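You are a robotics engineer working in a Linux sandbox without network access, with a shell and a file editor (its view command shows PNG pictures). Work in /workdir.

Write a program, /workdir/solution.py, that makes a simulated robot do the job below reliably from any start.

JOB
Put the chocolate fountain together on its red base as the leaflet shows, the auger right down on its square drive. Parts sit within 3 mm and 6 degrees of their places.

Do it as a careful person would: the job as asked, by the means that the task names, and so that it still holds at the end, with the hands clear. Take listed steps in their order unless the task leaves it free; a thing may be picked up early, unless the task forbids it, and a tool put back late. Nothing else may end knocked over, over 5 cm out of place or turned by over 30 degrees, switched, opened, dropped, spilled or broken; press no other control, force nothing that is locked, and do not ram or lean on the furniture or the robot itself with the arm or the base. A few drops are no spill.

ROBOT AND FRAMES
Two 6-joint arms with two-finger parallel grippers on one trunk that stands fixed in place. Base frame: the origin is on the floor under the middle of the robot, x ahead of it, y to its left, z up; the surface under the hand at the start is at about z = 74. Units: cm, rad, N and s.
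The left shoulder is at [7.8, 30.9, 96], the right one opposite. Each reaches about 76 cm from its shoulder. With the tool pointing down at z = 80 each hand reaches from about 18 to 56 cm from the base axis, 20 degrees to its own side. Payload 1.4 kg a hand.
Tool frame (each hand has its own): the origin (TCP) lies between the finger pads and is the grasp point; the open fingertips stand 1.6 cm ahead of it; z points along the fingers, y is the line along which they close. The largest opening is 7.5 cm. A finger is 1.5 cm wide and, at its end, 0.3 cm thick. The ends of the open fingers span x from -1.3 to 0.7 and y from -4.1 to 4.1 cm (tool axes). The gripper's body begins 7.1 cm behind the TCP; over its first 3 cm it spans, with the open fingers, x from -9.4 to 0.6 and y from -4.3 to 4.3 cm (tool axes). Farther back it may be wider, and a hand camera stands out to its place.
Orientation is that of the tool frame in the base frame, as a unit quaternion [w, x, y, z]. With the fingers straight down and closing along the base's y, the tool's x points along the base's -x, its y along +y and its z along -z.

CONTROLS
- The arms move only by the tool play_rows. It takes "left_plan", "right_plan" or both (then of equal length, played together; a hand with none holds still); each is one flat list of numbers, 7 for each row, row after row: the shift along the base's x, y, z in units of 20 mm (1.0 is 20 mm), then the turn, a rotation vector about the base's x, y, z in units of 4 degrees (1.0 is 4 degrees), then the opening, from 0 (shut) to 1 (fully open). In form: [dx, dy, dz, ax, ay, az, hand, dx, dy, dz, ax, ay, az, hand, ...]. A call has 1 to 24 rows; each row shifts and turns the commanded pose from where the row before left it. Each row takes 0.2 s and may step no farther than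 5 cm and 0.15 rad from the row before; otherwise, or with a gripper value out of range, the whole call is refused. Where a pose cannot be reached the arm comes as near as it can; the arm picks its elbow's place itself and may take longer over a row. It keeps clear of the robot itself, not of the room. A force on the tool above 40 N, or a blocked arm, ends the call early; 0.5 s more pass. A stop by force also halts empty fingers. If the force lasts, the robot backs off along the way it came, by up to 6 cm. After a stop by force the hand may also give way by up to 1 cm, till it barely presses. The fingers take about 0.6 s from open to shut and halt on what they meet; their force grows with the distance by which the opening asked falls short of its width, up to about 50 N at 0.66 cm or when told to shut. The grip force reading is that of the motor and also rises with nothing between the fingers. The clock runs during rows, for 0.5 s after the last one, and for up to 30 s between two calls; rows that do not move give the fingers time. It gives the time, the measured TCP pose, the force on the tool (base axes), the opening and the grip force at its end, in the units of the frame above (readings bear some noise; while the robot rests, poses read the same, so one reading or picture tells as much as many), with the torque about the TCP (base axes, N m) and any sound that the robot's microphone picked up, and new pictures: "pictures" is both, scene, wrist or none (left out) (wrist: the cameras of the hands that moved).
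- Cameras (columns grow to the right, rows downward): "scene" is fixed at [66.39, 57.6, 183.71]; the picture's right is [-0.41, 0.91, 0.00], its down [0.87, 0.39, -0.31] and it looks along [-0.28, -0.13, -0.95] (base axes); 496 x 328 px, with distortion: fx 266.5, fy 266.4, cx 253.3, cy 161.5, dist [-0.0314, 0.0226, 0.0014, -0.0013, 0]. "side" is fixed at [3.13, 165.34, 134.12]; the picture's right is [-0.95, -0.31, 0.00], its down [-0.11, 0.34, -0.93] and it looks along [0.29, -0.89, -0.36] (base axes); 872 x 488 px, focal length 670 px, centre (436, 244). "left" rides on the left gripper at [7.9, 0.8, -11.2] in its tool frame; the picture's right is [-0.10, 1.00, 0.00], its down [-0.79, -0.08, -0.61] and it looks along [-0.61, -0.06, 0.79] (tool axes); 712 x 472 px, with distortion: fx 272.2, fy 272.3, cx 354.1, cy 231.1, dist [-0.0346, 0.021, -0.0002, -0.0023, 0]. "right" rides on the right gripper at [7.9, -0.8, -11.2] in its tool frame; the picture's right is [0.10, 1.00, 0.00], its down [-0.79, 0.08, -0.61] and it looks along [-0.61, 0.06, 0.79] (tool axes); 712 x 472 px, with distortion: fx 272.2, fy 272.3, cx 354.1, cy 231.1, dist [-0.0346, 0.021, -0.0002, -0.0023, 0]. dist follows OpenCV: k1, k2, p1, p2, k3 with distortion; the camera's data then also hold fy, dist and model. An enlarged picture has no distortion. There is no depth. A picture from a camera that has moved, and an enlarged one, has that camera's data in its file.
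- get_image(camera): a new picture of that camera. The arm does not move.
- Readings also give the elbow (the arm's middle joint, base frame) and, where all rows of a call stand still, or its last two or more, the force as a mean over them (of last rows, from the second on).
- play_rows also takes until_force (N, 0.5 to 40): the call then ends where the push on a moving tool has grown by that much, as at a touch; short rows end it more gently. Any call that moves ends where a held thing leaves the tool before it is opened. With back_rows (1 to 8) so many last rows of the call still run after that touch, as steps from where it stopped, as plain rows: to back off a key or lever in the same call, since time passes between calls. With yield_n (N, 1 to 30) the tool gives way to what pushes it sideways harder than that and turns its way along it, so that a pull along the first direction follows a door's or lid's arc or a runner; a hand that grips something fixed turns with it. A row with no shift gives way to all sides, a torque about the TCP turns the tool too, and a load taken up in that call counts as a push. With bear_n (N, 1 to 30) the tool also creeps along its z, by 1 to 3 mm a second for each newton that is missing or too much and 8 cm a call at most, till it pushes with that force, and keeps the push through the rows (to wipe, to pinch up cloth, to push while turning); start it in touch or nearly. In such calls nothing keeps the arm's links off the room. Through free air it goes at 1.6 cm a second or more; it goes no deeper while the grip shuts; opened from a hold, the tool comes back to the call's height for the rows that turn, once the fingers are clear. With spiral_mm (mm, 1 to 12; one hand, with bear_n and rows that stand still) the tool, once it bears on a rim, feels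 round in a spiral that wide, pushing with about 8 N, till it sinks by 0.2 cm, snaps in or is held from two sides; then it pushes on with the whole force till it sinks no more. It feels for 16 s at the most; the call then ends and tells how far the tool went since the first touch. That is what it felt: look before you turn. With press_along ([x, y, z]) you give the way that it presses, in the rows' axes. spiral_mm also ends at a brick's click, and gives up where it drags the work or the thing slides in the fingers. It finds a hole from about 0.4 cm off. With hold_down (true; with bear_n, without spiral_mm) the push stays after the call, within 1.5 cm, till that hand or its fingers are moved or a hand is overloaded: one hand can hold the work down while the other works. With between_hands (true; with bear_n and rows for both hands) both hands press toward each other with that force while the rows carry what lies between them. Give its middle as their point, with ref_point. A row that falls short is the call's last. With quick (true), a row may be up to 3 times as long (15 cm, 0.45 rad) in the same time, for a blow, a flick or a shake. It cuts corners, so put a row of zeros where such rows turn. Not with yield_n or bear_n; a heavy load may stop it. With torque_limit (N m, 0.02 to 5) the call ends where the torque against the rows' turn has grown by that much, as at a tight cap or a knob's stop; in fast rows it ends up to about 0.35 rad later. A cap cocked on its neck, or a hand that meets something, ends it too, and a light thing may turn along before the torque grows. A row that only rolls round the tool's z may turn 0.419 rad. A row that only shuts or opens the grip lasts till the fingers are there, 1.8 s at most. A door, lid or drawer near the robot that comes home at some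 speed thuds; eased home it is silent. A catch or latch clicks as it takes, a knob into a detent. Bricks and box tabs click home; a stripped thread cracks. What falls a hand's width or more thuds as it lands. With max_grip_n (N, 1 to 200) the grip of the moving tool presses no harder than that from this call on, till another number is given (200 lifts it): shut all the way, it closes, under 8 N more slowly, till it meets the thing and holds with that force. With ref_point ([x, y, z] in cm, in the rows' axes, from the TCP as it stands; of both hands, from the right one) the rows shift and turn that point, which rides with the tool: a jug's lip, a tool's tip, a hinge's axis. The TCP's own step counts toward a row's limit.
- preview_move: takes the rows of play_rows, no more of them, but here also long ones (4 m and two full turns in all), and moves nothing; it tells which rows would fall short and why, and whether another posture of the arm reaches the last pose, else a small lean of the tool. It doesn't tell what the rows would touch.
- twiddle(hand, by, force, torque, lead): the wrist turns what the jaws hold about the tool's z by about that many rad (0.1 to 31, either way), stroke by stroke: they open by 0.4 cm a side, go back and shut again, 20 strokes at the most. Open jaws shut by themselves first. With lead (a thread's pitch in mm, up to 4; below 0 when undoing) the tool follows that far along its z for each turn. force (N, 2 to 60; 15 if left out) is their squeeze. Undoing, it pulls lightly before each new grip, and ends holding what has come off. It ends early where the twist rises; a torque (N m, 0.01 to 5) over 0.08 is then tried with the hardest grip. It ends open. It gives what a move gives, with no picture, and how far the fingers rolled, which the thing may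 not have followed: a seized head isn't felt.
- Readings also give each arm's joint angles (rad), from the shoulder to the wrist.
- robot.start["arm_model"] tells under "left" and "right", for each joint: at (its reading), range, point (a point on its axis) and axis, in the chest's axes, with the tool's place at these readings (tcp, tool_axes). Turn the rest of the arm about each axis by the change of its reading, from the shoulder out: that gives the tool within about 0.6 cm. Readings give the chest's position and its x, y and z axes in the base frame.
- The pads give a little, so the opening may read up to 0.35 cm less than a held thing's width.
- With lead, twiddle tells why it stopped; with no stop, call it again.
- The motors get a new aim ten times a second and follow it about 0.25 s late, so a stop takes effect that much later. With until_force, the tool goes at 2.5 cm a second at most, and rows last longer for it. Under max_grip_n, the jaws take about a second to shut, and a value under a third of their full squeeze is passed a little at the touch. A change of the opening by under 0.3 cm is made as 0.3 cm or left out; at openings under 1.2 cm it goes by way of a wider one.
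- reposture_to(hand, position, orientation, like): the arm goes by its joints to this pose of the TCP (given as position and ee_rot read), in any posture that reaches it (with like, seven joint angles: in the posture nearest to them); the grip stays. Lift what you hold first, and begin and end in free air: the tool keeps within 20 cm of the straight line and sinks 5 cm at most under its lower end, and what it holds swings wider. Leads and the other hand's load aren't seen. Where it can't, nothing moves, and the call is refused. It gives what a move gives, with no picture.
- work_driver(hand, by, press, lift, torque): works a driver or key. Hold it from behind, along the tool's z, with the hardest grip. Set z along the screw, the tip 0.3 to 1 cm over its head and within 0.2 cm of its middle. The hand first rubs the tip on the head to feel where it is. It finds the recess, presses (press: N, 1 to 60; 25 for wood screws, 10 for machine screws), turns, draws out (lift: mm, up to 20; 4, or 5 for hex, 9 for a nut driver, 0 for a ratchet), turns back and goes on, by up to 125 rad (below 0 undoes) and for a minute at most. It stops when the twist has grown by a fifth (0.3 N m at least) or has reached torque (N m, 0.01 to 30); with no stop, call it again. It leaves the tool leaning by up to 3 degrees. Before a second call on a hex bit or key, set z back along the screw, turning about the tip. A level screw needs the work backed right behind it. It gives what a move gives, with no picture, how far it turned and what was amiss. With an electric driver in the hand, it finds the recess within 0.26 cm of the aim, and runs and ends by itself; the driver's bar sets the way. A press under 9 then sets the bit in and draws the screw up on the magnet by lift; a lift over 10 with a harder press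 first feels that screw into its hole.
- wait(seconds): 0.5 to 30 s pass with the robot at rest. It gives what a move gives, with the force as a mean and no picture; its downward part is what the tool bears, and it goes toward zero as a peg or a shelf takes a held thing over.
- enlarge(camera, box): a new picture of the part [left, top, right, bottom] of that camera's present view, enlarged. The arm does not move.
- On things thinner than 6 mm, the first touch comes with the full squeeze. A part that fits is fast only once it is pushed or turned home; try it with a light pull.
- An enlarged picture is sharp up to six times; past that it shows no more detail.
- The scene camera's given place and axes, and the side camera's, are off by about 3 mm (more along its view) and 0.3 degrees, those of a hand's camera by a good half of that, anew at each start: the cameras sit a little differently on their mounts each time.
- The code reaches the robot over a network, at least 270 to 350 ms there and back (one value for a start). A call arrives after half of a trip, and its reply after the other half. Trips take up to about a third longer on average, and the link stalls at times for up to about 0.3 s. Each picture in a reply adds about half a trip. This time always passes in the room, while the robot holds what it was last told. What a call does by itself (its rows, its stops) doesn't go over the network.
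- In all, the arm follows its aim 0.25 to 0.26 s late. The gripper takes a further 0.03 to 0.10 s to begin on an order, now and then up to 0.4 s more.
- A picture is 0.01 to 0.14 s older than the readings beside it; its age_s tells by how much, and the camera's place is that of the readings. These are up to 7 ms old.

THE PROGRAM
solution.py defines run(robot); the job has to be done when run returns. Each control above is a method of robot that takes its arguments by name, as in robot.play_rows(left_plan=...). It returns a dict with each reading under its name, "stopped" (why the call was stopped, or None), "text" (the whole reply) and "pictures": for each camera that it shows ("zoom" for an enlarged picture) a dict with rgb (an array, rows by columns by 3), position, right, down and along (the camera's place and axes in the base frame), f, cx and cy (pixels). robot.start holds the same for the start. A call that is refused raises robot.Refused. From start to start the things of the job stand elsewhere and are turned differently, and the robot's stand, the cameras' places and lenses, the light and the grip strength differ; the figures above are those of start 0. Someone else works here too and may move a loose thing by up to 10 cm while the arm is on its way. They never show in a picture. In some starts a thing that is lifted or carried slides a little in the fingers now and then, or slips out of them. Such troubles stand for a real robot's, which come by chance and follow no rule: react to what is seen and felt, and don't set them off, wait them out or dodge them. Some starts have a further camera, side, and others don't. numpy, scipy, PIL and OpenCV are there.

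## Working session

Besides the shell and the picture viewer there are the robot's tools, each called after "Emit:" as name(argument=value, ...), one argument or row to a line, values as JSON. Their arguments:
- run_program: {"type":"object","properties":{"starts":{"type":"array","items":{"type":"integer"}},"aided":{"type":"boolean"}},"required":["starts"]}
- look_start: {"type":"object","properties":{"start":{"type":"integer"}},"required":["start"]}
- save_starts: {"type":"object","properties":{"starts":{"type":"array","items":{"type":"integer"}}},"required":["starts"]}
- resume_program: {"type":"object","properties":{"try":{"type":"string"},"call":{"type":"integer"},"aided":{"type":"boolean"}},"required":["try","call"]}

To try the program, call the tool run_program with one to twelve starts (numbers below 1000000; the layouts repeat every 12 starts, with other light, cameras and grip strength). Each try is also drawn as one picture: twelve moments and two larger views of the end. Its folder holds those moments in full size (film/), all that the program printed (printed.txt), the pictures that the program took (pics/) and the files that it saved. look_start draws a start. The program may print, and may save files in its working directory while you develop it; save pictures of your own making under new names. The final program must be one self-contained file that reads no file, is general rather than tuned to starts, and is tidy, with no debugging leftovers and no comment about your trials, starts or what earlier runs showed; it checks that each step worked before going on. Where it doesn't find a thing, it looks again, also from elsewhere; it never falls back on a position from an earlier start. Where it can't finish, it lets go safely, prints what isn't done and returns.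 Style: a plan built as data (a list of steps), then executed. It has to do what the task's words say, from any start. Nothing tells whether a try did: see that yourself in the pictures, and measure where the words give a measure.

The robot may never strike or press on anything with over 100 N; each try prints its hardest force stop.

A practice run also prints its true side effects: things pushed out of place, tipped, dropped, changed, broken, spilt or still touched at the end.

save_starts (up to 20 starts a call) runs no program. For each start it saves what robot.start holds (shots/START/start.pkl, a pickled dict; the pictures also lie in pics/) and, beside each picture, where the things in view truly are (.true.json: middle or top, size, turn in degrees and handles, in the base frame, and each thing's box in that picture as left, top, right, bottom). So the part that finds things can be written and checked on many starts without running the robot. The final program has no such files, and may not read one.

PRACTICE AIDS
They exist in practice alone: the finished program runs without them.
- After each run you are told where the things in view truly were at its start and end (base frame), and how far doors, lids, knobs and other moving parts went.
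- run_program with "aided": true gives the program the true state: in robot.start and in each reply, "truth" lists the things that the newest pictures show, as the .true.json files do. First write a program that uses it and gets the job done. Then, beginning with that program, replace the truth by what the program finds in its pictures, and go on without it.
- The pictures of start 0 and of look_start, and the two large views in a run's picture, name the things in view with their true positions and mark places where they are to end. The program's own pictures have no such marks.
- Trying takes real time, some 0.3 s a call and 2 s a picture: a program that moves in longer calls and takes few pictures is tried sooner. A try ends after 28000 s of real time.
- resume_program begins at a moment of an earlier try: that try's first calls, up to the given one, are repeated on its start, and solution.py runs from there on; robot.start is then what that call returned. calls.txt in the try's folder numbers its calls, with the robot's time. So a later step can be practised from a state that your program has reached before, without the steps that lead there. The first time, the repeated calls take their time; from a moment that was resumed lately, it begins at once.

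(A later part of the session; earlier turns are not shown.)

```bash
cd /workdir && cat src/a_geometry.py src/b_shapes.py src/c_vision.py
```

```text
from collections import namedtuple
from contextlib import suppress
from copy import copy
from functools import cached_property, partial
from itertools import product

import cv2
import numpy as np
from scipy.sparse.csgraph import dijkstra
from scipy.spatial import ConvexHull
from scipy.spatial.transform import Rotation

UP = np.array([0.0, 0.0, 1.0])
DEG = np.pi / 180
TABLE = 74.0


# ---------------------------------------------------------------- geometry

def unit(v):
    return v / np.maximum(np.linalg.norm(v, axis=-1, keepdims=True), 1e-12)


def rot(v):
    """Matrix of a rotation vector."""
    return cv2.Rodrigues(np.asarray(v, float))[0]


def rotvec(R):
    return Rotation.from_matrix(R).as_rotvec()


def swing(a, b):
    """The smallest rotation that takes direction a to direction b."""
    axis = np.cross(a, b)
    return rot(unit(axis) * np.arctan2(np.linalg.norm(axis), a @ b))


def wrap(angle, period=2 * np.pi):
    return (angle + period / 2) % period - period / 2


def pose(p=(0, 0, 0), R=None):
    T = np.eye(4)
    T[:3, 3] = p
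    if R is not None:
        T[:3, :3] = R
    return T


def inv(T):
    return pose(-T[:3, :3].T @ T[:3, 3], T[:3, :3].T)


def apply(T, points):
    return np.asarray(points, float) @ T[:3, :3].T + T[:3, 3]


def about(point, R):
    """The motion that turns by R about a point."""
    return pose(point - R @ point, R)


def shifted(T, by):
    T = np.array(T)
    T[..., :3, 3] += by
    return T


def spun(angles):
    """Turns about the z axis, as poses."""
    return np.array([pose(R=rot(angle * UP)) for angle in np.atleast_1d(angles)])


def circle(radius, count=12):
    return radius * spun(np.arange(count) * 2 * np.pi / count)[:, :3, 0]


def twisted(twist, point):
    """The motion of a twist (a shift and a rotation vector) about a point."""
    return shifted(about(point, rot(twist[3:])), twist[:3])


def lever(point, pivot):
    """The matrix that restates a twist about a point as one about a pivot."""
    L = np.eye(6)
    L[:3, 3:] = np.cross(np.eye(3), pivot - point).T
    return L


def spread(shift=0.0, turn=0.0):
    """The covariance of a twist, from standard deviations in cm and degrees."""
    return np.diag(np.r_[np.broadcast_to(shift, 3), np.broadcast_to(turn, 3) * DEG] ** 2)


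def lean(T):
    """Angle between the z axis of a pose and the vertical."""
    return np.arccos(np.clip(T[2, 2], -1, 1))


def yaw(T):
    return np.arctan2(T[1, 0] - T[0, 1], T[0, 0] + T[1, 1])


# ------------------------------------------------------------------ shapes

class Shape:
    """A turned part: a closed profile of (radius, height, shows an edge)."""

    def __init__(self, profile):
        table = np.array(profile, float)
        self.r, self.z, self.crease = table[:, 0], table[:, 1], table[:, 2] > 0
        self.dr, self.dz = np.roll(self.r, -1) - self.r, np.roll(self.z, -1) - self.z
        self.radius, self.height = self.r.max(), self.z.max()

    def edges(self, eye, step):
        """Points and tangents of the rings and outlines that an eye might see."""
        points, tangents = [], []
        for r, z in zip(self.r[self.crease], self.z[self.crease]):
            a = np.linspace(0, 2 * np.pi, max(12, int(2 * np.pi * r / step)), endpoint=False)
            points.append(np.c_[r * np.cos(a), r * np.sin(a), np.full(len(a), z)])
            tangents.append(np.c_[-np.sin(a), np.cos(a), 0 * a])
        off_axis, bearing = max(np.hypot(eye[0], eye[1]), 1e-6), np.arctan2(eye[1], eye[0])
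        for r, z, dr, dz in zip(self.r, self.z, self.dr, self.dz):
            cosine = (dz * r - dr * (z - eye[2])) / (dz * off_axis) if dz > 0 else 2
            count = int(round(np.hypot(dr, dz) / step))
            if abs(cosine) < 1 and count:
                share = (np.arange(count)[:, None] + 0.5) / count
                for a in bearing + np.array([-1, 1]) * np.arccos(cosine):
                    line = np.array([dr * np.cos(a), dr * np.sin(a), dz])
                    points.append([r * np.cos(a), r * np.sin(a), z] + share * line)
                    tangents.append(np.tile(unit(line), (count, 1)))
        return np.vstack(points), np.vstack(tangents)

    def hides(self, eye, points):
        """Which points the part covers, as seen from the eye."""
        hidden = np.zeros(len(points), bool)
        way = unit(eye - points)
        reach = np.linalg.norm(eye - points, axis=1)
        middle = np.array([0, 0, self.height / 2]) - points
        along = np.clip((middle * way).sum(1), 0, reach)
        near = (np.linalg.norm(middle - along[:, None] * way, axis=1)
                < np.hypot(self.radius, self.height / 2) + 0.1)
        q, d, reach = points[near], way[near], reach[near, None]
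        dd, qd, qq = ((u[:, :2] * v[:, :2]).sum(1)[:, None] for u, v in ((d, d), (q, d), (q, q)))
        level = self.dz * self.r - self.dr * self.z
        u, v = level + self.dr * q[:, 2:], self.dr * d[:, 2:]
        a, b, c = self.dz ** 2 * dd - v * v, self.dz ** 2 * qd - u * v, self.dz ** 2 * qq - u * u
        a = np.where(abs(a) < 1e-12, 1e-12, a)
        square = b * b - a * c
        root = np.sqrt(np.maximum(square, 0))
        for t in ((-b - root) / a, (-b + root) / a):
            r, z = np.sqrt(np.maximum(dd * t * t + 2 * qd * t + qq, 0)), q[:, 2:] + t * d[:, 2:]
            share = (((r - self.r) * self.dr + (z - self.z) * self.dz)
                     / (self.dr ** 2 + self.dz ** 2))
            hidden[near] |= ((square > -1e-9) & (t > 0.06) & (t < reach) & (share >= 0)
                             & (share <= 1)
                             & (abs(self.dz * r - self.dr * z - level) < 1e-3)).any(1)
        return hidden

    def distance(self, points):
        r = np.hypot(points[:, :1], points[:, 1:2]) - self.r
        z = points[:, 2:] - self.z
        share = np.clip((r * self.dr + z * self.dz) / (self.dr ** 2 + self.dz ** 2), 0, 1)
        return np.hypot(r - share * self.dr, z - share * self.dz).min(1)


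class Solid:
    """A convex body, given by its corners."""

    def __init__(self, corners):
        self.planes = ConvexHull(corners).equations + [0, 0, 0, 0.02]

    def hides(self, eye, points):
        start = self.planes[:, :3] @ eye + self.planes[:, 3]
        slope = (points - eye) @ self.planes[:, :3].T
        share = -start / np.where(abs(slope) < 1e-9, 1e-9, slope)
        enter = np.where(slope < 0, share, 0).max(1)
        leave = np.where(slope >= 0, share, 1).min(1)
        return np.maximum(enter, 0) < np.minimum(leave, 1)

    def distance(self, points):
        return (points @ self.planes[:, :3].T + self.planes[:, 3]).max(1)


class Post(Solid):
    """A post with four sides, through levels of (half length, half width, height)."""

    def __init__(self, levels):
        rings = np.array([[(x, y, z), (-x, y, z), (-x, -y, z), (x, -y, z)] for x, y, z in levels])
        super().__init__(rings.reshape(-1, 3))
        self.lines = [*zip(rings.reshape(-1, 3), np.roll(rings, 1, 1).reshape(-1, 3)),
                      *zip(rings[:-1].reshape(-1, 3), rings[1:].reshape(-1, 3))]
        self.radius, self.height = np.hypot(*rings[0, 0, :2]), rings[-1, 0, 2]

    def edges(self, eye, step):
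        points, tangents = [], []
        for a, b in self.lines:
            count = int(round(np.linalg.norm(b - a) / step))
            points.append(a + (np.arange(count)[:, None] + 0.5) / max(count, 1) * (b - a))
            tangents.append(np.tile(unit(b - a), (count, 1)))
        return np.vstack(points), np.vstack(tangents)


class Flight:
    """The winding blade of a screw."""

    def __init__(self, radius, bottom, pitch, turns, thickness):
        self.radius, self.bottom, self.pitch = radius, bottom, pitch
        self.turns, self.thickness = turns, thickness
        self.height = bottom + pitch * turns

    def edges(self, eye, step):
        turn = np.linspace(0, self.turns, int(2 * np.pi * self.radius * self.turns / step / 2))
        a = 2 * np.pi * turn
        rim = np.c_[self.radius * np.cos(a), self.radius * np.sin(a),
                    self.bottom + self.pitch * turn]
        way = unit(np.c_[-rim[:, 1], rim[:, 0], np.full(len(a), self.pitch / 2 / np.pi)])
        return (np.vstack([rim + self.thickness / 2 * UP, rim - self.thickness / 2 * UP]),
                np.vstack([way, way]))

    def hides(self, eye, points):
        q = points[:, None] + unit(eye - points)[:, None] * np.arange(0.08, 4, 0.12)[:, None]
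        rise = (q[..., 2] - self.bottom) / self.pitch
        off = wrap(rise - np.arctan2(q[..., 1], q[..., 0]) / (2 * np.pi), 1)
        return ((np.hypot(q[..., 0], q[..., 1]) < self.radius - 0.02)
                & (abs(off) * self.pitch < 0.42 * self.thickness)
                & (rise - off > 0) & (rise - off < self.turns)).any(1)


class Balls:
    """Some balls that stand for an arm."""

    def __init__(self, centres, radii):
        self.centres, self.radii = centres, radii

    def hides(self, eye, points):
        way, out = unit(points - eye), self.centres - eye
        along = way @ out.T
        return (((out ** 2).sum(1) - along ** 2 < self.radii ** 2) & (along > 0)
                & (along < np.linalg.norm(points - eye, axis=1)[:, None])).any(1)


class Group:
    """Several shapes as one."""

    def __init__(self, *pieces):
        self.pieces = pieces
        self.radius = max(piece.radius for piece in pieces)
        self.height = max(piece.height for piece in pieces)

    def edges(self, eye, step):
        return [np.vstack(both) for both in zip(*(p.edges(eye, step) for p in self.pieces))]

    def hides(self, eye, points):
        return np.any([piece.hides(eye, points) for piece in self.pieces], 0)


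def tier(rim, collar, bulge):
    return Shape([(rim - 0.3, 0, 0), (rim, 0, 1), (rim - 0.2, 0.5, 1),
                  ((rim + collar) / 2, bulge, 0), (collar, 2.0, 1), (collar, 3.2, 1),
                  (collar - 0.3, 3.2, 1), (collar - 0.3, 1.7, 0)])


SHAPES = {
    "base": Shape([(0, 0, 0), (7.3, 0, 0), (7.3, 0.4, 0), (7.65, 0.5, 0), (7.65, 1.0, 0),
                   (6.65, 6.1, 0), (6.45, 6.65, 0), (6.0, 6.95, 0), (5.6, 7.0, 1),
                   (0.75, 7.0, 1), (0.75, 8.55, 0), (0.6, 8.7, 0), (0, 8.7, 0)]),
    "bowl": Shape([(0.8, 0, 0), (5.25, 0, 1), (8.97, 2.85, 1), (8.97, 4.1, 1), (8.62, 4.1, 1),
                   (8.62, 2.72, 1), (5.2, 0.4, 1), (1.65, 0.4, 1), (1.65, 1.65, 1),
                   (1.5, 1.8, 1), (0.8, 1.8, 1)]),
    "tower": Shape([(1.85, 0, 0), (2.4, 0, 1), (2.4, 5.6, 1), (2.15, 5.7, 0), (2.15, 8.75, 1),
                    (1.9, 8.85, 0), (1.9, 11.8, 1), (1.65, 11.9, 0), (1.65, 15.3, 0),
                    (1.58, 15.4, 1), (1.44, 15.4, 1), (1.44, 1.8, 0), (1.75, 1.6, 0)]),
    "large": tier(6.7, 2.55, 1.6),
    "middle": tier(5.5, 2.3, 1.37),
    "small": tier(4.3, 2.05, 1.2),
    "crown": Shape([(1.75, 0, 0), (2.05, 0, 1), (2.05, 1.1, 1), (2.7, 2.7, 1), (2.45, 2.7, 1),
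                    (1.25, 1.5, 1), (1.25, 1.1, 0), (1.75, 1.1, 0)]),
    "auger": Group(Post([(0.8, 0.8, 0), (0.8, 0.8, 1.45)]),
                   Shape([(0, 1.45, 0), (1.0, 1.45, 1), (1.0, 1.75, 1), (0.52, 1.75, 0),
                          (0.52, 16.3, 0), (0.44, 16.4, 1), (0, 16.4, 0)]),
                   Flight(1.2, 2.4, 2.1, 5, 0.2)),
    "drive": Post([(0.4, 0.4, 0.05), (0.4, 0.4, 1.0), (0.16, 0.16, 1.48)]),
    "board": Post([(9.93, 3.43, 0.95), (9.93, 3.43, 1.0)]),
}

# The room that each thing takes up; the base's includes its knob, wherever that points.
BULK = {
    **SHAPES,
    "base": Shape([(0, 0, 0), (7.7, 0, 0), (9.2, 2, 0), (9.2, 4.6, 0), (6.2, 7, 0), (0.75, 7, 0),
                   (0.75, 8.7, 0), (0, 8.7, 0)]),
    "auger": Shape([(0, 0, 0), (1.2, 0, 0), (1.2, 13, 0), (0.52, 13, 0), (0.52, 16.4, 0),
                    (0, 16.4, 0)]),
    "board": Post([(10, 3.5, 0), (10, 3.5, 1.0), (7, 1.8, 2.6)]),
}


# ------------------------------------------------------------------ vision

def gripper_solids(width):
    """The pieces of a gripper that block its camera's view, in the tool's frame."""
    half = width / 2
    corners = [(0.8, 0.45, 1.75), (-0.9, 0.45, 1.75), (0.8, 2.65, -5.9), (-6.5, 2.65, -5.9)]
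    fingers = [Solid([(x, side * (half + y), z) for x, thick, z in corners for y in (-0.08, thick)])
               for side in (-1, 1)]
    body = Solid([(x, y, z) for x in (-9.4, 0.8) for y in (-5, 5) for z in (-20, -5.85)])
    rail = Solid([(x, y, z) for x in (-9.4, 0.8) for y in (-half - 2.7, half + 2.7)
                  for z in (-7.5, -5.85)])
    return fingers + [body, rail]


def camera_pose(picture):
    axes = np.array([picture["right"], picture["down"], picture["along"]], float).T
    return pose(picture["position"], Rotation.from_matrix(axes).as_matrix())


class View:
    """A picture without distortion, with the camera's pose and what rides in front of it."""

    BINS = 8

    def __init__(self, picture):
        self.pose, self.riders = camera_pose(picture), []
        self.f = float(picture["f"])
        self.centre = np.array([picture["cx"], picture["cy"]], float) - 0.5
        image = picture["rgb"].astype(np.float32)
        self.size = np.array(image.shape[1::-1])
        valid = np.ones(image.shape[:2], np.float32)
        if picture.get("dist") is not None:
            (cx, cy), f = self.centre, self.f
            source = np.array([[f, 0, cx], [0, picture.get("fy", f), cy], [0, 0, 1]])
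            target = np.array([[f, 0, cx], [0, f, cy], [0, 0, 1]])
            maps = cv2.initUndistortRectifyMap(source, np.array(picture["dist"], float), None,
                                               target, tuple(map(int, self.size)), cv2.CV_32FC1)
            image = cv2.remap(image, *maps, cv2.INTER_CUBIC, borderMode=cv2.BORDER_REPLICATE)
            valid = cv2.remap(valid, *maps, cv2.INTER_LINEAR)
        self.valid = cv2.erode((valid > 0.9).astype(np.uint8), np.ones((5, 5), np.uint8),
                               borderValue=0) > 0
        self.image = cv2.GaussianBlur(16 * np.sqrt(np.clip(image, 0, 255) + 12), (0, 0), 0.6)
        across = np.linalg.norm(self.image[:, 2:] - self.image[:, :-2], axis=2)
        self.grain = 1.2 + 0.75 * float(np.percentile(across, 40))

    @property
    def eye(self):
        return self.pose[:3, 3]

    def project(self, points):
        q = (np.asarray(points, float) - self.eye) @ self.pose[:3, :3]
        return self.centre + self.f * q[..., :2] / np.maximum(q[..., 2:], 1e-3)

    def pixel(self, points):
        """Row and column of the nearest pixel to each point."""
        at = np.round(np.clip(self.project(points), 0, self.size - 1)).astype(int)
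        return at[..., 1], at[..., 0]

    def shows(self, points):
        return self.valid[self.pixel(points)] & ((points - self.eye) @ self.pose[:3, 2] > 1)

    def plain(self, points, others):
        """Which points are in the picture and covered by none of some placed parts."""
        keep = self.shows(points)
        for shape, T in [*others, *((s, self.pose @ T) for s, T in self.riders)]:
            if keep.any():
                back = inv(T)
                keep[keep] = ~shape.hides(apply(back, self.eye), apply(back, points[keep]))
        return keep

    def uncovered(self, others):
        """A mask of the pixels that are well clear of some placed parts."""
        pixels = np.dstack(np.meshgrid(*(np.arange(1, size, 3) for size in self.size)))
        rays = np.dstack([(pixels - self.centre) / self.f, np.ones(pixels.shape[:2])])
        mask = self.plain(apply(self.pose, 200 * rays.reshape(-1, 3)), others)
        mask = cv2.resize(mask.reshape(rays.shape[:2]).astype(np.uint8), self.valid.shape[::-1])
        return cv2.erode(mask, np.ones((5, 5), np.uint8))

    def tints(self, points):
        """Which points show the table's green, and which the brown of wood."""
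        red, green, blue = np.moveaxis(self.image[self.pixel(points)], -1, 0)
        return (green > red + 1) & (green > blue + 1), (red > green + 8) & (green > blue + 8)

    def bins(self, normals):
        angles = np.arctan2(normals[:, 1], normals[:, 0])
        return np.round(angles / np.pi * self.BINS).astype(int) % self.BINS

    @cached_property
    def edge_maps(self):
        """For each direction, how clearly an edge runs across it at each pixel (0 to 1)."""
        smooth = cv2.GaussianBlur(self.image, (0, 0), 0.8)
        gx, gy = (cv2.Sobel(smooth, -1, *order) / 4 for order in ((1, 0), (0, 1)))
        xx, xy, yy = (gx * gx).sum(2), (gx * gy).sum(2), (gy * gy).sum(2)
        angles = (np.arange(self.BINS) * np.pi / self.BINS).astype(np.float32)
        power = [np.sqrt(np.maximum(c * c * xx + 2 * c * s * xy + s * s * yy, 0))
                 for c, s in zip(np.cos(angles), np.sin(angles))]
        maps = []
        for k in range(self.BINS):
            clear = np.maximum(power[k] - 1.6 * power[(k + self.BINS // 2) % self.BINS], 0)
            clear = clear * clear / (clear * clear + (2 * self.grain) ** 2) * self.valid
            maps.append(cv2.GaussianBlur(clear.astype(np.float32), (0, 0), 0.9))
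        return np.array(maps)

    @cached_property
    def loose_maps(self):
        """The same, forgiving a pixel's error."""
        return np.array([cv2.dilate(plane, np.ones((3, 3), np.uint8)) for plane in self.edge_maps])

    def find_edges(self, pixels, normals, reach):
        """Offsets and weights of the edges along each normal."""
        steps = np.arange(-reach - 1.5, reach + 1.6, 0.5)
        tangents = normals[:, ::-1] * [1, -1]
        line = pixels[:, None] + steps[None, :, None] * normals[:, None]
        profile = sum(cv2.remap(self.image, (line + k * tangents[:, None]).astype(np.float32),
                                None, cv2.INTER_LINEAR, borderMode=cv2.BORDER_REPLICATE)
                      for k in (-1.3, 0, 1.3)) / 3
        slope = np.linalg.norm(profile[:, 3:] - profile[:, :-3], axis=2)
        left, mid, right = slope[:, :-2], slope[:, 1:-1], slope[:, 2:]
        peak = (mid > left) & (mid >= right)
        offsets = (steps[1:-4] + 0.75
                   + 0.25 * (left - right) / np.minimum(left + right - 2 * mid, -1e-6) * peak)
        return offsets, peak * mid ** 3 / (mid ** 3 + (1.6 * self.grain) ** 3)


def outline(view, parts, others=(), most=600):
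    """Points and tangents of those edges of some placed parts that are in plain view."""
    points, tangents = [], []
    for shape, T in parts:
        eye = apply(inv(T), view.eye)
        distance = np.linalg.norm(eye - [0, 0, shape.height / 2])
        p, t = shape.edges(eye, max(0.04, 3 * distance / view.f))
        points.append(apply(T, p))
        tangents.append(t @ T[:3, :3].T)
    points, tangents = np.vstack(points), np.vstack(tangents)
    keep = np.flatnonzero(view.shows(points))
    keep = keep[::1 + len(keep) // (2 * most)]
    keep = keep[view.plain(points[keep], [*parts, *others])]
    return points[keep], tangents[keep]


def in_picture(view, points, tangents):
    """Pixels and normals of an outline."""
    pixels = view.project(points)
    return pixels, unit(view.project(points + 0.01 * tangents) - pixels)[:, ::-1] * [1, -1]


def best_shifts(view, pixels, normals, reach, count):
    """The picture shifts under which an outline lies best on the picture's edges."""
    side = 2 * reach + 1
    total = np.zeros((side, side), np.float32)
    for (x, y), k in zip(np.round(pixels).astype(int) - reach, view.bins(normals)):
        patch = view.edge_maps[k, max(y, 0):max(y + side, 0), max(x, 0):max(x + side, 0)]
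        top, left = max(-y, 0), max(-x, 0)
        total[top:top + patch.shape[0], left:left + patch.shape[1]] += patch
    ys, xs = np.nonzero(total >= cv2.dilate(total, np.ones((5, 5), np.uint8)))
    order = np.argsort(-total[ys, xs])[:count]
    return [(total[ys[i], xs[i]] / len(pixels), np.array([xs[i], ys[i]]) - reach) for i in order]


class Fit:
    """The rigid motion that lays the edges of some placed parts on a picture's edges.

    The motion is a twist about the first part's origin, and the prior is its covariance.
    Support is the share of the outline that the picture bears out.
    """

    FEWEST = 15

    def __init__(self, view, parts, prior, others=()):
        self.view, self.start, self.others = view, list(parts), list(others)
        self.pivot = self.start[0][1][:3, 3]
        self.prior = self.doubt = prior + 1e-10 * np.eye(6)
        self.stiffness = np.linalg.inv(self.prior)
        self.twist, self.support, self.count = np.zeros(6), 0.0, 0

    @property
    def motion(self):
        return twisted(self.twist, self.pivot)

    @property
    def parts(self):
        motion = self.motion
        return [(shape, motion @ T) for shape, T in self.start]

    @property
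    def pose(self):
        return self.motion @ self.start[0][1]

    @property
    def merit(self):
        surprise = self.twist @ self.stiffness @ self.twist
        return self.support * min(1, self.count / 40) - 0.003 * surprise

    def slopes(self, points):
        """Derivative of each point's pixel by the twist."""
        view = self.view
        q = (points - view.eye) @ view.pose[:3, :3]
        by_shift = view.f / q[:, 2, None, None] * (
            view.pose[:3, :2].T - (q[:, :2] / q[:, 2:])[:, :, None] * view.pose[:3, 2])
        arm = points - self.pivot - self.twist[:3]
        return np.concatenate([by_shift, np.cross(arm[:, None], by_shift)], 2)

    def pull(self, points, normals, pixels, weigh):
        """Move the outline toward the edges that weigh() chooses beside some pixels."""
        own = apply(inv(self.motion), points)
        for _ in range(4):
            moved = apply(self.motion, own)
            gap, weight = weigh(((pixels - self.view.project(moved)) * normals).sum(1))
            slope = np.einsum("ni,nij->nj", normals, self.slopes(moved))
            weighted = slope.T * weight * min(1.0, 120 / len(points))
            self.doubt = np.linalg.inv(weighted @ slope + self.stiffness)
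            self.twist = self.twist + self.doubt @ (weighted @ gap - self.stiffness @ self.twist)

    def refine(self, widths=(2.5, 1.6, 1.0, 0.7)):
        for width in widths:
            points, tangents = outline(self.view, self.parts, self.others)
            self.count, self.support = len(points), 0.0
            if self.count < self.FEWEST:
                break
            pixels, normals = in_picture(self.view, points, tangents)
            offsets, strength = self.view.find_edges(pixels, normals, np.ceil(2.5 * width))

            def weigh(moved):
                gaps = offsets + moved[:, None]
                liking = strength * np.exp(-0.5 * (gaps / width) ** 2)
                best = np.arange(len(gaps)), liking.argmax(1)
                self.support = float(liking[best].mean())
                return gaps[best], liking[best] / width ** 2

            self.pull(points, normals, pixels, weigh)
        return self

    def search(self, tries=3):
        """Look for the parts all over the prior's spread, then refine."""
        view, seeds = self.view, []
        points, _ = outline(view, self.parts, self.others, most=150)
        if len(points) < self.FEWEST:
            return self
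        slope = self.slopes(points)
        middle = slope.mean(0)
        scatter = middle @ self.prior @ middle.T
        reach = int(np.clip(3 * np.sqrt(np.linalg.eigvalsh(scatter)[-1]), 3, 150))
        gain = self.prior @ middle.T @ np.linalg.inv(scatter + 1e-6 * np.eye(2))
        values, vectors = np.linalg.eigh(self.prior - gain @ middle @ self.prior)
        root = vectors * np.sqrt(np.maximum(values, 0))
        _, blur, ways = np.linalg.svd(slope.reshape(-1, 6) @ root / np.sqrt(len(points)),
                                      full_matrices=False)
        ranges = [np.linspace(-2, 2, 2 * int(min(most, b / 1.2)) + 1) * (b >= 1.2)
                  for b, most in zip(blur, (4, 2))]
        for a, b in product(*ranges):
            self.twist = root @ (a * ways[0] + b * ways[1])
            points, tangents = outline(view, self.parts, self.others, most=150)
            if len(points) >= self.FEWEST:
                pixels, normals = in_picture(view, points, tangents)
                seeds += [(score, self.twist, points, normals, pixels + shift)
                          for score, shift in best_shifts(view, pixels, normals, reach, 2)]
        self.twist = np.zeros(6)
        best = copy(self).refine()
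        for _, twist, *outlined in sorted(seeds, key=lambda seed: -seed[0])[:tries]:
            trial = copy(self)
            trial.twist = twist
            trial.pull(*outlined, lambda gap: (gap, np.full(len(gap), 0.2)))
            best = max(best, trial.refine(), key=lambda fit: fit.merit)
        return best


def table_spots(view, centre, reach):
    """Points of the table round a centre, a few pixels apart."""
    ticks = np.arange(-reach, reach, 2.6 * np.linalg.norm(view.eye - [*centre[:2], TABLE]) / view.f)
    spots = np.array([(*centre[:2] + way, TABLE) for way in product(ticks, ticks)])
    return spots[view.shows(spots)]


def scan(view, maps, parts, spots):
    """Slide the middle of some parts over spots: (score, shift) of each cell's best place."""
    shape, T = parts[0]
    shifts = (spots - apply(T, shape.height / 2 * UP)) * [1, 1, 0]
    side = 0.12 * np.linalg.norm(view.eye - spots.mean(0))
    patches, cells = (np.floor(spots * count / side) @ [1000, 1, 0] for count in (1, 3))
    found = []
    for patch in np.unique(patches):
        near = shifts[patches == patch]
        shift = near.mean(0)
        points, tangents = outline(view, [(s, shifted(T, shift)) for s, T in parts], most=70)
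        if len(points) >= Fit.FEWEST:
            bins = view.bins(in_picture(view, points, tangents)[1])
            at = view.pixel(points + (near - shift)[:, None])
            scores = maps[(bins, *at)].sum(1) / (len(points) + 5)
            order = np.argsort(-scores)
            best = order[np.unique(cells[patches == patch][order], return_index=True)[1]]
            found += zip(scores[best], near[best])
    return found


def scan_for_board(view, spots):
    """(score, pose) of the places where a board's worth of wood has green all round it."""
    spots = spots[view.tints(spots + UP)[1]][:, None]
    inside = [(x, y, 1) for x in np.linspace(-9, 9, 7) for y in (-2.6, 2.6)]
    around = [(x, y, 0) for x, y in [*product((-8, -3, 3, 8), (-4.9, 4.9)),
                                     *product((-11.4, 11.4), (-2, 2))]]
    found = []
    for turn in spun(np.arange(0, 180, 4) * DEG) if len(spots) else ():
        scores = (view.tints(spots + apply(turn, inside))[1].mean(1)
                  * view.tints(spots + apply(turn, around))[0].mean(1))
        if scores.max() > 0.35:
            found.append((scores.max(), shifted(turn, spots[scores.argmax(), 0])))
    return found
```

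```bash
cd /workdir && cat src/d_chain.py src/d_plan.py src/e_arm.py
```

```text
# -------------------------------------------------------------- kinematics

JOINTS = [0, 1, 3, 4, 5, 6]


def turn_about(axis, angles):
    return Rotation.from_rotvec(np.multiply.outer(angles, np.eye(3)[axis])).as_matrix()


class Chain:
    """An arm's nominal geometry: a yaw, three pitches, a wrist yaw and a roll."""

    STRAIGHT = np.array([0, 0, np.pi / 2, 0, np.pi / 2, 0])

    def __init__(self, start, side):
        model = start["arm_model"][side]
        at, points, axes = (np.array(model[k], float)[JOINTS] for k in ("at", "point", "axis"))
        self.limits = np.array(model["range"], float)[JOINTS].T
        link = pose(start["chest position"], np.array(start["chest axes"]).T)
        for i in range(6):
            step = about(points[i], rot(unit(axes[i]) * (self.STRAIGHT[i] - at[i])))
            points[i], axes[i] = apply(link, points[i]), link[:3, :3] @ axes[i]
            link = link @ step
        tool = link @ pose(model["tcp"], np.array(model["tool_axes"]).T)
        wrist = np.array([points[4, 0], points[0, 1], points[5, 2]])
        self.signs = np.sign(axes[np.arange(6), [2, 1, 1, 1, 2, 0]])
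        self.hub = np.array([*points[0, :2], points[1, 2]])
        self.links = np.diff([self.hub, *points[1:4], wrist], axis=0) * [1, 0, 1]
        self.square = np.round(tool[:3, :3])
        self.grip = self.square.T @ (tool[:3, 3] - wrist)

    def frames(self, q):
        """Tool poses, and each joint's point and axis, for rows of joint angles."""
        a = (np.atleast_2d(q) - self.STRAIGHT) * self.signs
        R = turn_about(2, a[:, 0])
        points, axes = [np.tile(self.hub, (len(a), 1))], [R[:, :, 2]]
        for i, axis in zip((1, 2, 3, 4), (1, 1, 1, 2)):
            points.append(points[-1] + R @ self.links[i - 1])
            axes.append(R[:, :, axis])
            R = R @ turn_about(axis, a[:, i])
        points.append(points[-1])
        axes.append(R[:, :, 0])
        R = R @ turn_about(0, a[:, 5]) @ self.square
        T = np.tile(np.eye(4), (len(a), 1, 1))
        T[:, :3, :3], T[:, :3, 3] = R, points[-1] + R @ self.grip
        return T, np.stack(points, 1), np.stack(axes, 1) * self.signs[:, None]

    def forward(self, q):
        return self.frames(q)[0][0]

    def jacobian(self, q):
        T, points, axes = (part[0] for part in self.frames(q))
        return np.vstack([np.cross(axes, T[:3, 3] - points).T, axes.T])

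    def inverse(self, T):
        """Joint angles for rows of tool poses, and by how much the arm could stretch more."""
        T = np.reshape(T, (-1, 4, 4))
        wrist = T[:, :3, 3] - T[:, :3, :3] @ self.grip - self.hub
        swivel = np.arctan2(wrist[:, 1], wrist[:, 0])
        M = turn_about(2, -swivel) @ T[:, :3, :3] @ self.square.T
        pitch, side = np.arctan2(-M[:, 2, 0], M[:, 0, 0]), np.arcsin(np.clip(M[:, 1, 0], -1, 1))
        roll = np.arctan2(-M[:, 1, 2], M[:, 1, 1])
        shoulder, upper, fore, hand = self.links[:, 0] - 1j * self.links[:, 2]
        span = (np.hypot(wrist[:, 0], wrist[:, 1]) - 1j * wrist[:, 2]
                - shoulder - hand * np.exp(1j * pitch))
        cosine = (abs(span) ** 2 + abs(upper) ** 2 - abs(fore) ** 2) / (2 * abs(span) * abs(upper))
        lift = np.angle(span / upper) - np.arccos(np.clip(cosine, -1, 1))
        bend = np.angle((span - upper * np.exp(1j * lift)) / fore)
        a = wrap(np.c_[swivel, lift, bend - lift, pitch - bend, side, roll])
        return a * self.signs + self.STRAIGHT, abs(upper) + abs(fore) - abs(span)


def tool_axes(heading, tilt):
    """Fingers down, then tipped toward the heading; the camera sits on the other side."""
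    return rot(heading * UP) @ rot([0, -tilt, 0]) @ np.diag([-1.0, 1, -1])


# ---------------------------------------------------------------- the plan

# A grip: a point of the part, the point between the fingers that goes there, the part's width
# at that point, the hand's tilts from the part's axis (the most favoured first) and its rolls.
Grip = namedtuple("Grip", "point touch width tilts rolls", defaults=[(0,)])
CORNER, PAD, TIP = (0.7, 0, 1.6), (-0.2, 0, 0.5), (0, 0, 1.1)

# A step: the part, what it goes on, the height of its foot over the base's when it is home and
# at the narrow places on the way down (with the leeway there), the grips for fitting it, spare
# grips that will do for moving it about the table and, for a square fit, the turns to try.
Step = namedtuple("Step", "part onto seat gates grips spares twists", defaults=[[], ()])

PLAN = [
    Step("bowl", "base", 7.0, [(10.0, 0.13)],
         [Grip(0.65 * UP, CORNER, 3.3, (38, 44, 30, 50, 20, 56))]),
    Step("auger", "bowl", 8.8, [(10.0, 0.12)],
         [Grip(14.9 * UP, PAD, 1.04, (32, 25, 40, 15, 48, 56, 5)),
          Grip(14.6 * UP, TIP, 1.04, (58, 66, 75))],
         [Grip(14.4 * UP, TIP, 1.04, (90, -90, 115, -115, -65)),
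          *(Grip(z * UP, TIP, 2.2, (90, -90, 60, -60, 120, -120)) for z in (11, 7.5, 4))],
         twists=(0, 0, 0, 7, -7, 0, 15, -15, 23, -23, 31, -31, 39, -39)),
    Step("tower", "bowl", 7.4, [(25.2, 0.35), (8.8, 0.13)],
         [Grip(10.6 * UP, PAD, 3.8, (45, 51, 38, 57, 65, 75))],
         [Grip(7.2 * UP, PAD, 4.3, (90, -90, 120, -120, -60))]),
    Step("large", "tower", 11.3, [(25.2, 0.4), (14.5, 0.1)],
         [Grip(2.25 * UP, CORNER, 5.1, (54, 58, 45, 30, 15))]),
    Step("middle", "tower", 14.45, [(25.2, 0.4), (17.55, 0.1)],
         [Grip(2.25 * UP, CORNER, 4.6, (45, 52, 38, 58, 25, 10))]),
    Step("small", "tower", 17.5, [(25.2, 0.4), (21.1, 0.1)],
         [Grip(2.25 * UP, CORNER, 4.1, (45, 52, 38, 56, 60, 25, 10))]),
    Step("crown", "tower", 21.7, [(25.2, 0.4), (22.8, 0.1)],
         [Grip(2.7 * UP, PAD, 5.4, (42, 48, 34, 54, 22, 10, 65))],
         [Grip((-2.1, 0, 1.95), (0, 0, 1.45), 0.65, (38, 44, 50, 55, 60), (90, -90)),
          Grip(0.6 * UP, TIP, 4.1, (-124, 130, -130, 90, -90))]),
]
STEPS = {step.part: step for step in PLAN}

# How parts lie on their sides: the height of the middle of the foot, and the tilt.
SIDE = {"auger": (1.2, 90), "tower": (2.83, 94.4), "crown": (2.0, 76.5)}
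UPRIGHT = spun(0)


def lying(name, by):
    height, tilt = SIDE[name]
    return spun(np.arange(0, 360, by) * DEG) @ pose(height * UP, rot([0, tilt * DEG, 0]))


def middle_of(name, T):
    return apply(T, SHAPES[name].height / 2 * UP)


# ------------------------------------------------------------------ one arm

class Setback(Exception):
    """A step did not work and has to be looked at again."""


class Lost(Setback):
    """A thing has to be sought afresh."""

    def __init__(self, name, last, why="is not where it was"):
        super().__init__(f"the {name} {why}")
        self.name, self.last = name, last


def gape(grip):
    """How far the fingers open for a grip."""
    return min(grip.width + 2.2, 3.3 * grip.width, Arm.WIDEST)


def hand_balls(width):
    """Balls (x, y, z, radius) that stand for a hand, in the tool's frame."""
    finger = [(0.38, 0.15, 1.28, 0.32), (-0.45, 0.15, 1.28, 0.32), (0.3, 0.3, 0.3, 0.4),
              (-0.9, 0.3, 0.3, 0.4), (0.1, 0.5, -1, 0.6), (-1.4, 0.5, -1, 0.6),
              (-0.1, 0.8, -2.5, 0.8), (-2.2, 0.8, -2.5, 0.8),
              *((x, 1.1, -4.3, 1.1) for x in (-0.4, -2.2, -4)),
              *((x, 1.2, -6.5, 1.3) for x in (-0.6, -3, -5.5, -8))]
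    return np.array([*((x, side * (width / 2 + y), z, r) for x, y, z, r in finger for side in (-1, 1)),
                     *((x, y, -8.2, 1.15) for x in np.linspace(-8.4, -0.4, 7) for y in (-1, 1)),
                     *((x, y, -8.4, 1.5) for x in (-8, -4.4, -0.8) for y in (-3.2, 3.2)),
                     (-8, 0, -10.5, 2.2), (-4.4, 0, -10.8, 3.3), (-4.4, 0, -13.8, 3.2),
                     (0.5, 0, -12.2, 1.2), (3, 0, -12.2, 1.2), (5.5, 0, -12.2, 1.4),
                     (8.7, 0, -12.1, 1.75)])


class Arm:
    """One arm: its readings, what the pictures have shown of its errors, and its moves.

    The errors are a twist of its stand, each joint's zero and backlash, a twist of the hand
    and a further one that drifts as the arm moves.
    """

    STAND, ZERO, LASH, HAND, DRIFT = (slice(6 * i, 6 * i + 6) for i in range(5))
    ERRORS = 30
    WIDEST, CLOSE = 7.5, 2.0

    def __init__(self, robot, side):
        self.robot, self.side, self.chain = robot, side, Chain(robot.start, side)
        self.errors = np.zeros(self.ERRORS)
        self.errors[self.LASH] = np.array([0.1, 0.1, 0.03, 0.03, 0.06, 0.03]) * DEG
        self.friction = np.array([4.0, 15, 13, 12, 11, 9]) / 1000
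        self.sag, self.slack = np.zeros(6), np.zeros(6)
        self.q, self.width = self.reading(robot.start)
        self.aim, self.opening, self.travel = self.q, self.WIDEST, 0.0
        self.mount = inv(self.chain.forward(self.q)) @ camera_pose(robot.start["pictures"][side])
        self.load, self.hold, self.grip = None, None, None
        self.margin, self.shunned = 2 * self.CLOSE, []

    @property
    def held(self):
        """Where the held part is."""
        return self.tool @ self.hold

    def carry(self, T, pace=0.7, learn=True):
        """Bring the held part to a pose."""
        self.move(T @ inv(self.hold), pace, learn)

    @property
    def burden(self):
        return (BULK[self.load], self.hold) if self.load else None

    def reading(self, reply):
        """The joint angles, made finer with the tool's pose, and the fingers' gap."""
        w, *xyz = reply[self.side + "_ee_rot"]
        q = np.array(reply[self.side + "_joint angles"], float)[JOINTS]
        T, scale = self.chain.forward(q), np.array([1, 1, 1, 20, 20, 20])
        miss = np.r_[reply[self.side + "_position"] - T[:3, 3],
                     rotvec(Rotation.from_quat([*xyz, w]).as_matrix() @ T[:3, :3].T)] * scale
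        J = self.chain.jacobian(q) * scale[:, None]
        return q + np.linalg.solve(J.T @ J + 30 * np.eye(6), J.T @ miss), reply[self.side + "_width"]

    def first_doubt(self):
        """Covariance of the errors: turns of some degrees that shift the tool but little."""
        doubt = np.zeros((self.ERRORS, self.ERRORS))
        for part, block in ((self.STAND, spread(1.5, 1.5)),
                            (self.ZERO, np.eye(6) * (2.5 * DEG) ** 2),
                            (self.LASH, np.eye(6) * (0.06 * DEG) ** 2),
                            (self.HAND, spread(0.25, 0.4)), (self.DRIFT, DRIFT)):
            doubt[part, part] = block
        H = self.slopes(self.tool[:3, 3])[:3]
        return doubt - doubt @ H.T @ np.linalg.solve(H @ doubt @ H.T + 0.8 * np.eye(3), H @ doubt)

    def ends(self):
        return (twisted(self.errors[self.STAND], self.chain.hub),
                twisted(self.errors[self.HAND] + self.errors[self.DRIFT], np.zeros(3)))

    @property
    def angles(self):
        """The joint angles less the backlash."""
        return self.q - self.errors[self.LASH] * self.slack

    @property
    def tool(self):
        """Where the tool truly is."""
        stand, hand = self.ends()
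        return stand @ self.chain.forward(self.angles + self.errors[self.ZERO]) @ hand

    def slopes(self, pivot):
        """How the tool's true pose, as a twist about a pivot, changes with the errors."""
        tool = self.tool
        to_pivot = lever(tool[:3, 3], pivot)
        joints = to_pivot @ self.chain.jacobian(self.angles + self.errors[self.ZERO])
        hand = to_pivot @ np.kron(np.eye(2), tool[:3, :3])
        return np.hstack([lever(self.chain.hub, pivot), joints, -joints * self.slack, hand, hand])

    def solve(self, tools):
        """Joint angles for true tool poses, and how much farther the arm could stretch."""
        stand, hand = self.ends()
        q, stretch = self.chain.inverse(inv(stand) @ tools @ inv(hand))
        return q - self.errors[self.ZERO], stretch

    def balls(self, tools, width):
        """Centres and radii of the balls that stand for the hand and the arm at some poses."""
        hand = hand_balls(width)
        _, points, axes = self.chain.frames(self.solve(tools)[0] + self.errors[self.ZERO])
        elbow, pitch, wrist = points[:, 2], points[:, 3], points[:, 4]
        links = [wrist, wrist + 6.5 * axes[:, 4] * self.chain.signs[4],
                 *(pitch + share * (elbow - pitch) for share in np.linspace(0, 1, 6))]
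        return (np.concatenate([hand[:, :3] @ tools[:, :3, :3].swapaxes(1, 2) + tools[:, None, :3, 3],
                                apply(self.ends()[0], np.stack(links, 1))], 1),
                np.r_[hand[:, 3], np.full(len(links), 4.3)])

    def line(self, start, goal, pace, turn=0.1):
        """Tool poses from one to another, round the shoulder, slow at both ends."""
        hub, places, tilts = self.chain.hub, [], []
        for T in (start, goal):
            x, y, z = T[:3, 3] - hub
            bearing, heading = np.arctan2(y, x), np.arctan2(-T[0, 1], T[1, 1])
            places.append([bearing, np.hypot(x, y), z, bearing + wrap(heading - bearing)])
            tilts.append(rot(-heading * UP) @ T[:3, :3])
        first, change = np.array(places[0]), np.subtract(places[1], places[0])
        tip = rotvec(tilts[1] @ tilts[0].T)
        length = np.linalg.norm([change[0] * max(first[1], places[1][1]), *change[1:3]])
        count = int(np.ceil(max(length / pace, np.hypot(change[3], np.linalg.norm(tip)) / turn, 0.1)))
        steps = np.r_[0.4, 0.8, np.ones(count - 1), 0.7, 0.35] if count > 1 else np.ones(1)
        path = []
        for share in np.cumsum(steps) / steps.sum():
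            bearing, radius, z, heading = first + share * change
            path.append(pose(hub + [radius * np.cos(bearing), radius * np.sin(bearing), z],
                             rot(heading * UP) @ rot(share * tip) @ tilts[0]))

    def follow(self, path, learn=True):
        """Go through true tool poses, leading each joint by its friction and backlash."""
        at, aim, way, aims = self.angles, self.aim, np.zeros(6), []
        for target in np.clip(self.solve(path)[0], *self.chain.limits):
            moves = abs(target - at) > LEAST_STEP
            way, at = np.where(moves, np.sign(target - at), way), np.where(moves, target, at)
            lead = self.sag + way * (self.friction + self.errors[self.LASH])
            aim = np.where(moves, target + lead, aim)
            aims.append(aim)
        self.play(aims)
        if learn:
            short = np.clip(at - self.angles, -0.012, 0.012) * abs(way)
            self.sag = self.sag + 0.35 * short
            self.friction = np.clip(self.friction + 0.15 * short * way, 0.002, 0.03)

    def play(self, aims):
        """Send rows that command the joints to each aim in turn."""
        last, rows = self.chain.forward(self.aim), []
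        for T in self.chain.frames(np.array(aims))[0]:
            row = np.r_[(T[:3, 3] - last[:3, 3]) / 2, rotvec(T[:3, :3] @ last[:3, :3].T) / (4 * DEG)]
            count = 1 + int(max(np.linalg.norm(row[:3]) / 2.4, np.linalg.norm(row[3:]) / 2.1))
            rows += [[*(row / count), self.opening / self.WIDEST]] * count
            last = T
        self.aim = aims[-1]
        for chunk in np.array_split(np.array(rows), 1 + (len(rows) - 1) // 24):
            self.heed(self.robot.play_rows(**{self.side + "_plan": chunk.ravel().tolist()}))

    def rest(self):
        """Wait till the arm has stopped swinging."""
        for _ in range(4):
            before = self.chain.forward(self.q)
            self.heed(self.robot.wait(seconds=0.5))
            if np.linalg.norm((self.chain.forward(self.q) - before)[:3, 3]) < 0.2:
                break

    def heed(self, reply):
        """Take in the readings, and react to a stop or to the loss of the held part."""
        q, self.width = self.reading(reply)
        self.slack = np.clip(self.slack + (q - self.q) / (0.12 * DEG), -1, 1)
        self.travel += float(np.linalg.norm(q - self.q))
        self.q = q
        if reply["stopped"]:
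            self.aim = q
        if self.load and ("left the tool" in str(reply["stopped"])
                          or self.width < max(self.grip.width - 0.9, 0.25 * self.grip.width)):
            dropped, self.load = self.load, None
            self.open_to(gape(self.grip))
            raise Lost(dropped, self.held)
        if reply["stopped"]:
            raise Setback(f"the {self.side} arm was {reply['stopped']}")

    def move(self, goal, pace=2.5, learn=True):
        self.follow(self.line(self.tool, goal, pace), learn)

    def settle(self, goal, within, point=(0, 0, 0), pace=1.0, tries=4):
        """Move till a point of the tool is within (sideways, up) of its goal; tells if it moved."""
        for count in range(tries):
            miss = apply(goal, point) - apply(self.tool, point)
            askew = np.linalg.norm(rotvec(goal[:3, :3] @ self.tool[:3, :3].T))
            if np.hypot(*miss[:2]) < within[0] and abs(miss[2]) < within[1] and askew < 1.2 * DEG:
                return count > 0
            self.move(goal, pace)
        return True

    def relax(self):
        """Stop pushing on whatever the hand touches."""
        self.play([self.q + self.sag + np.clip(self.aim - self.q - self.sag, -0.5 * self.friction,
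                                               0.5 * self.friction)])

    def open_to(self, width):
        self.opening = float(width)
        self.play([self.aim] * 2)


DRIFT = spread(0.08, 0.12)
LEAST_STEP = np.array([0.7, 1.5, 1.5, 2, 2, 4]) / 1000
```

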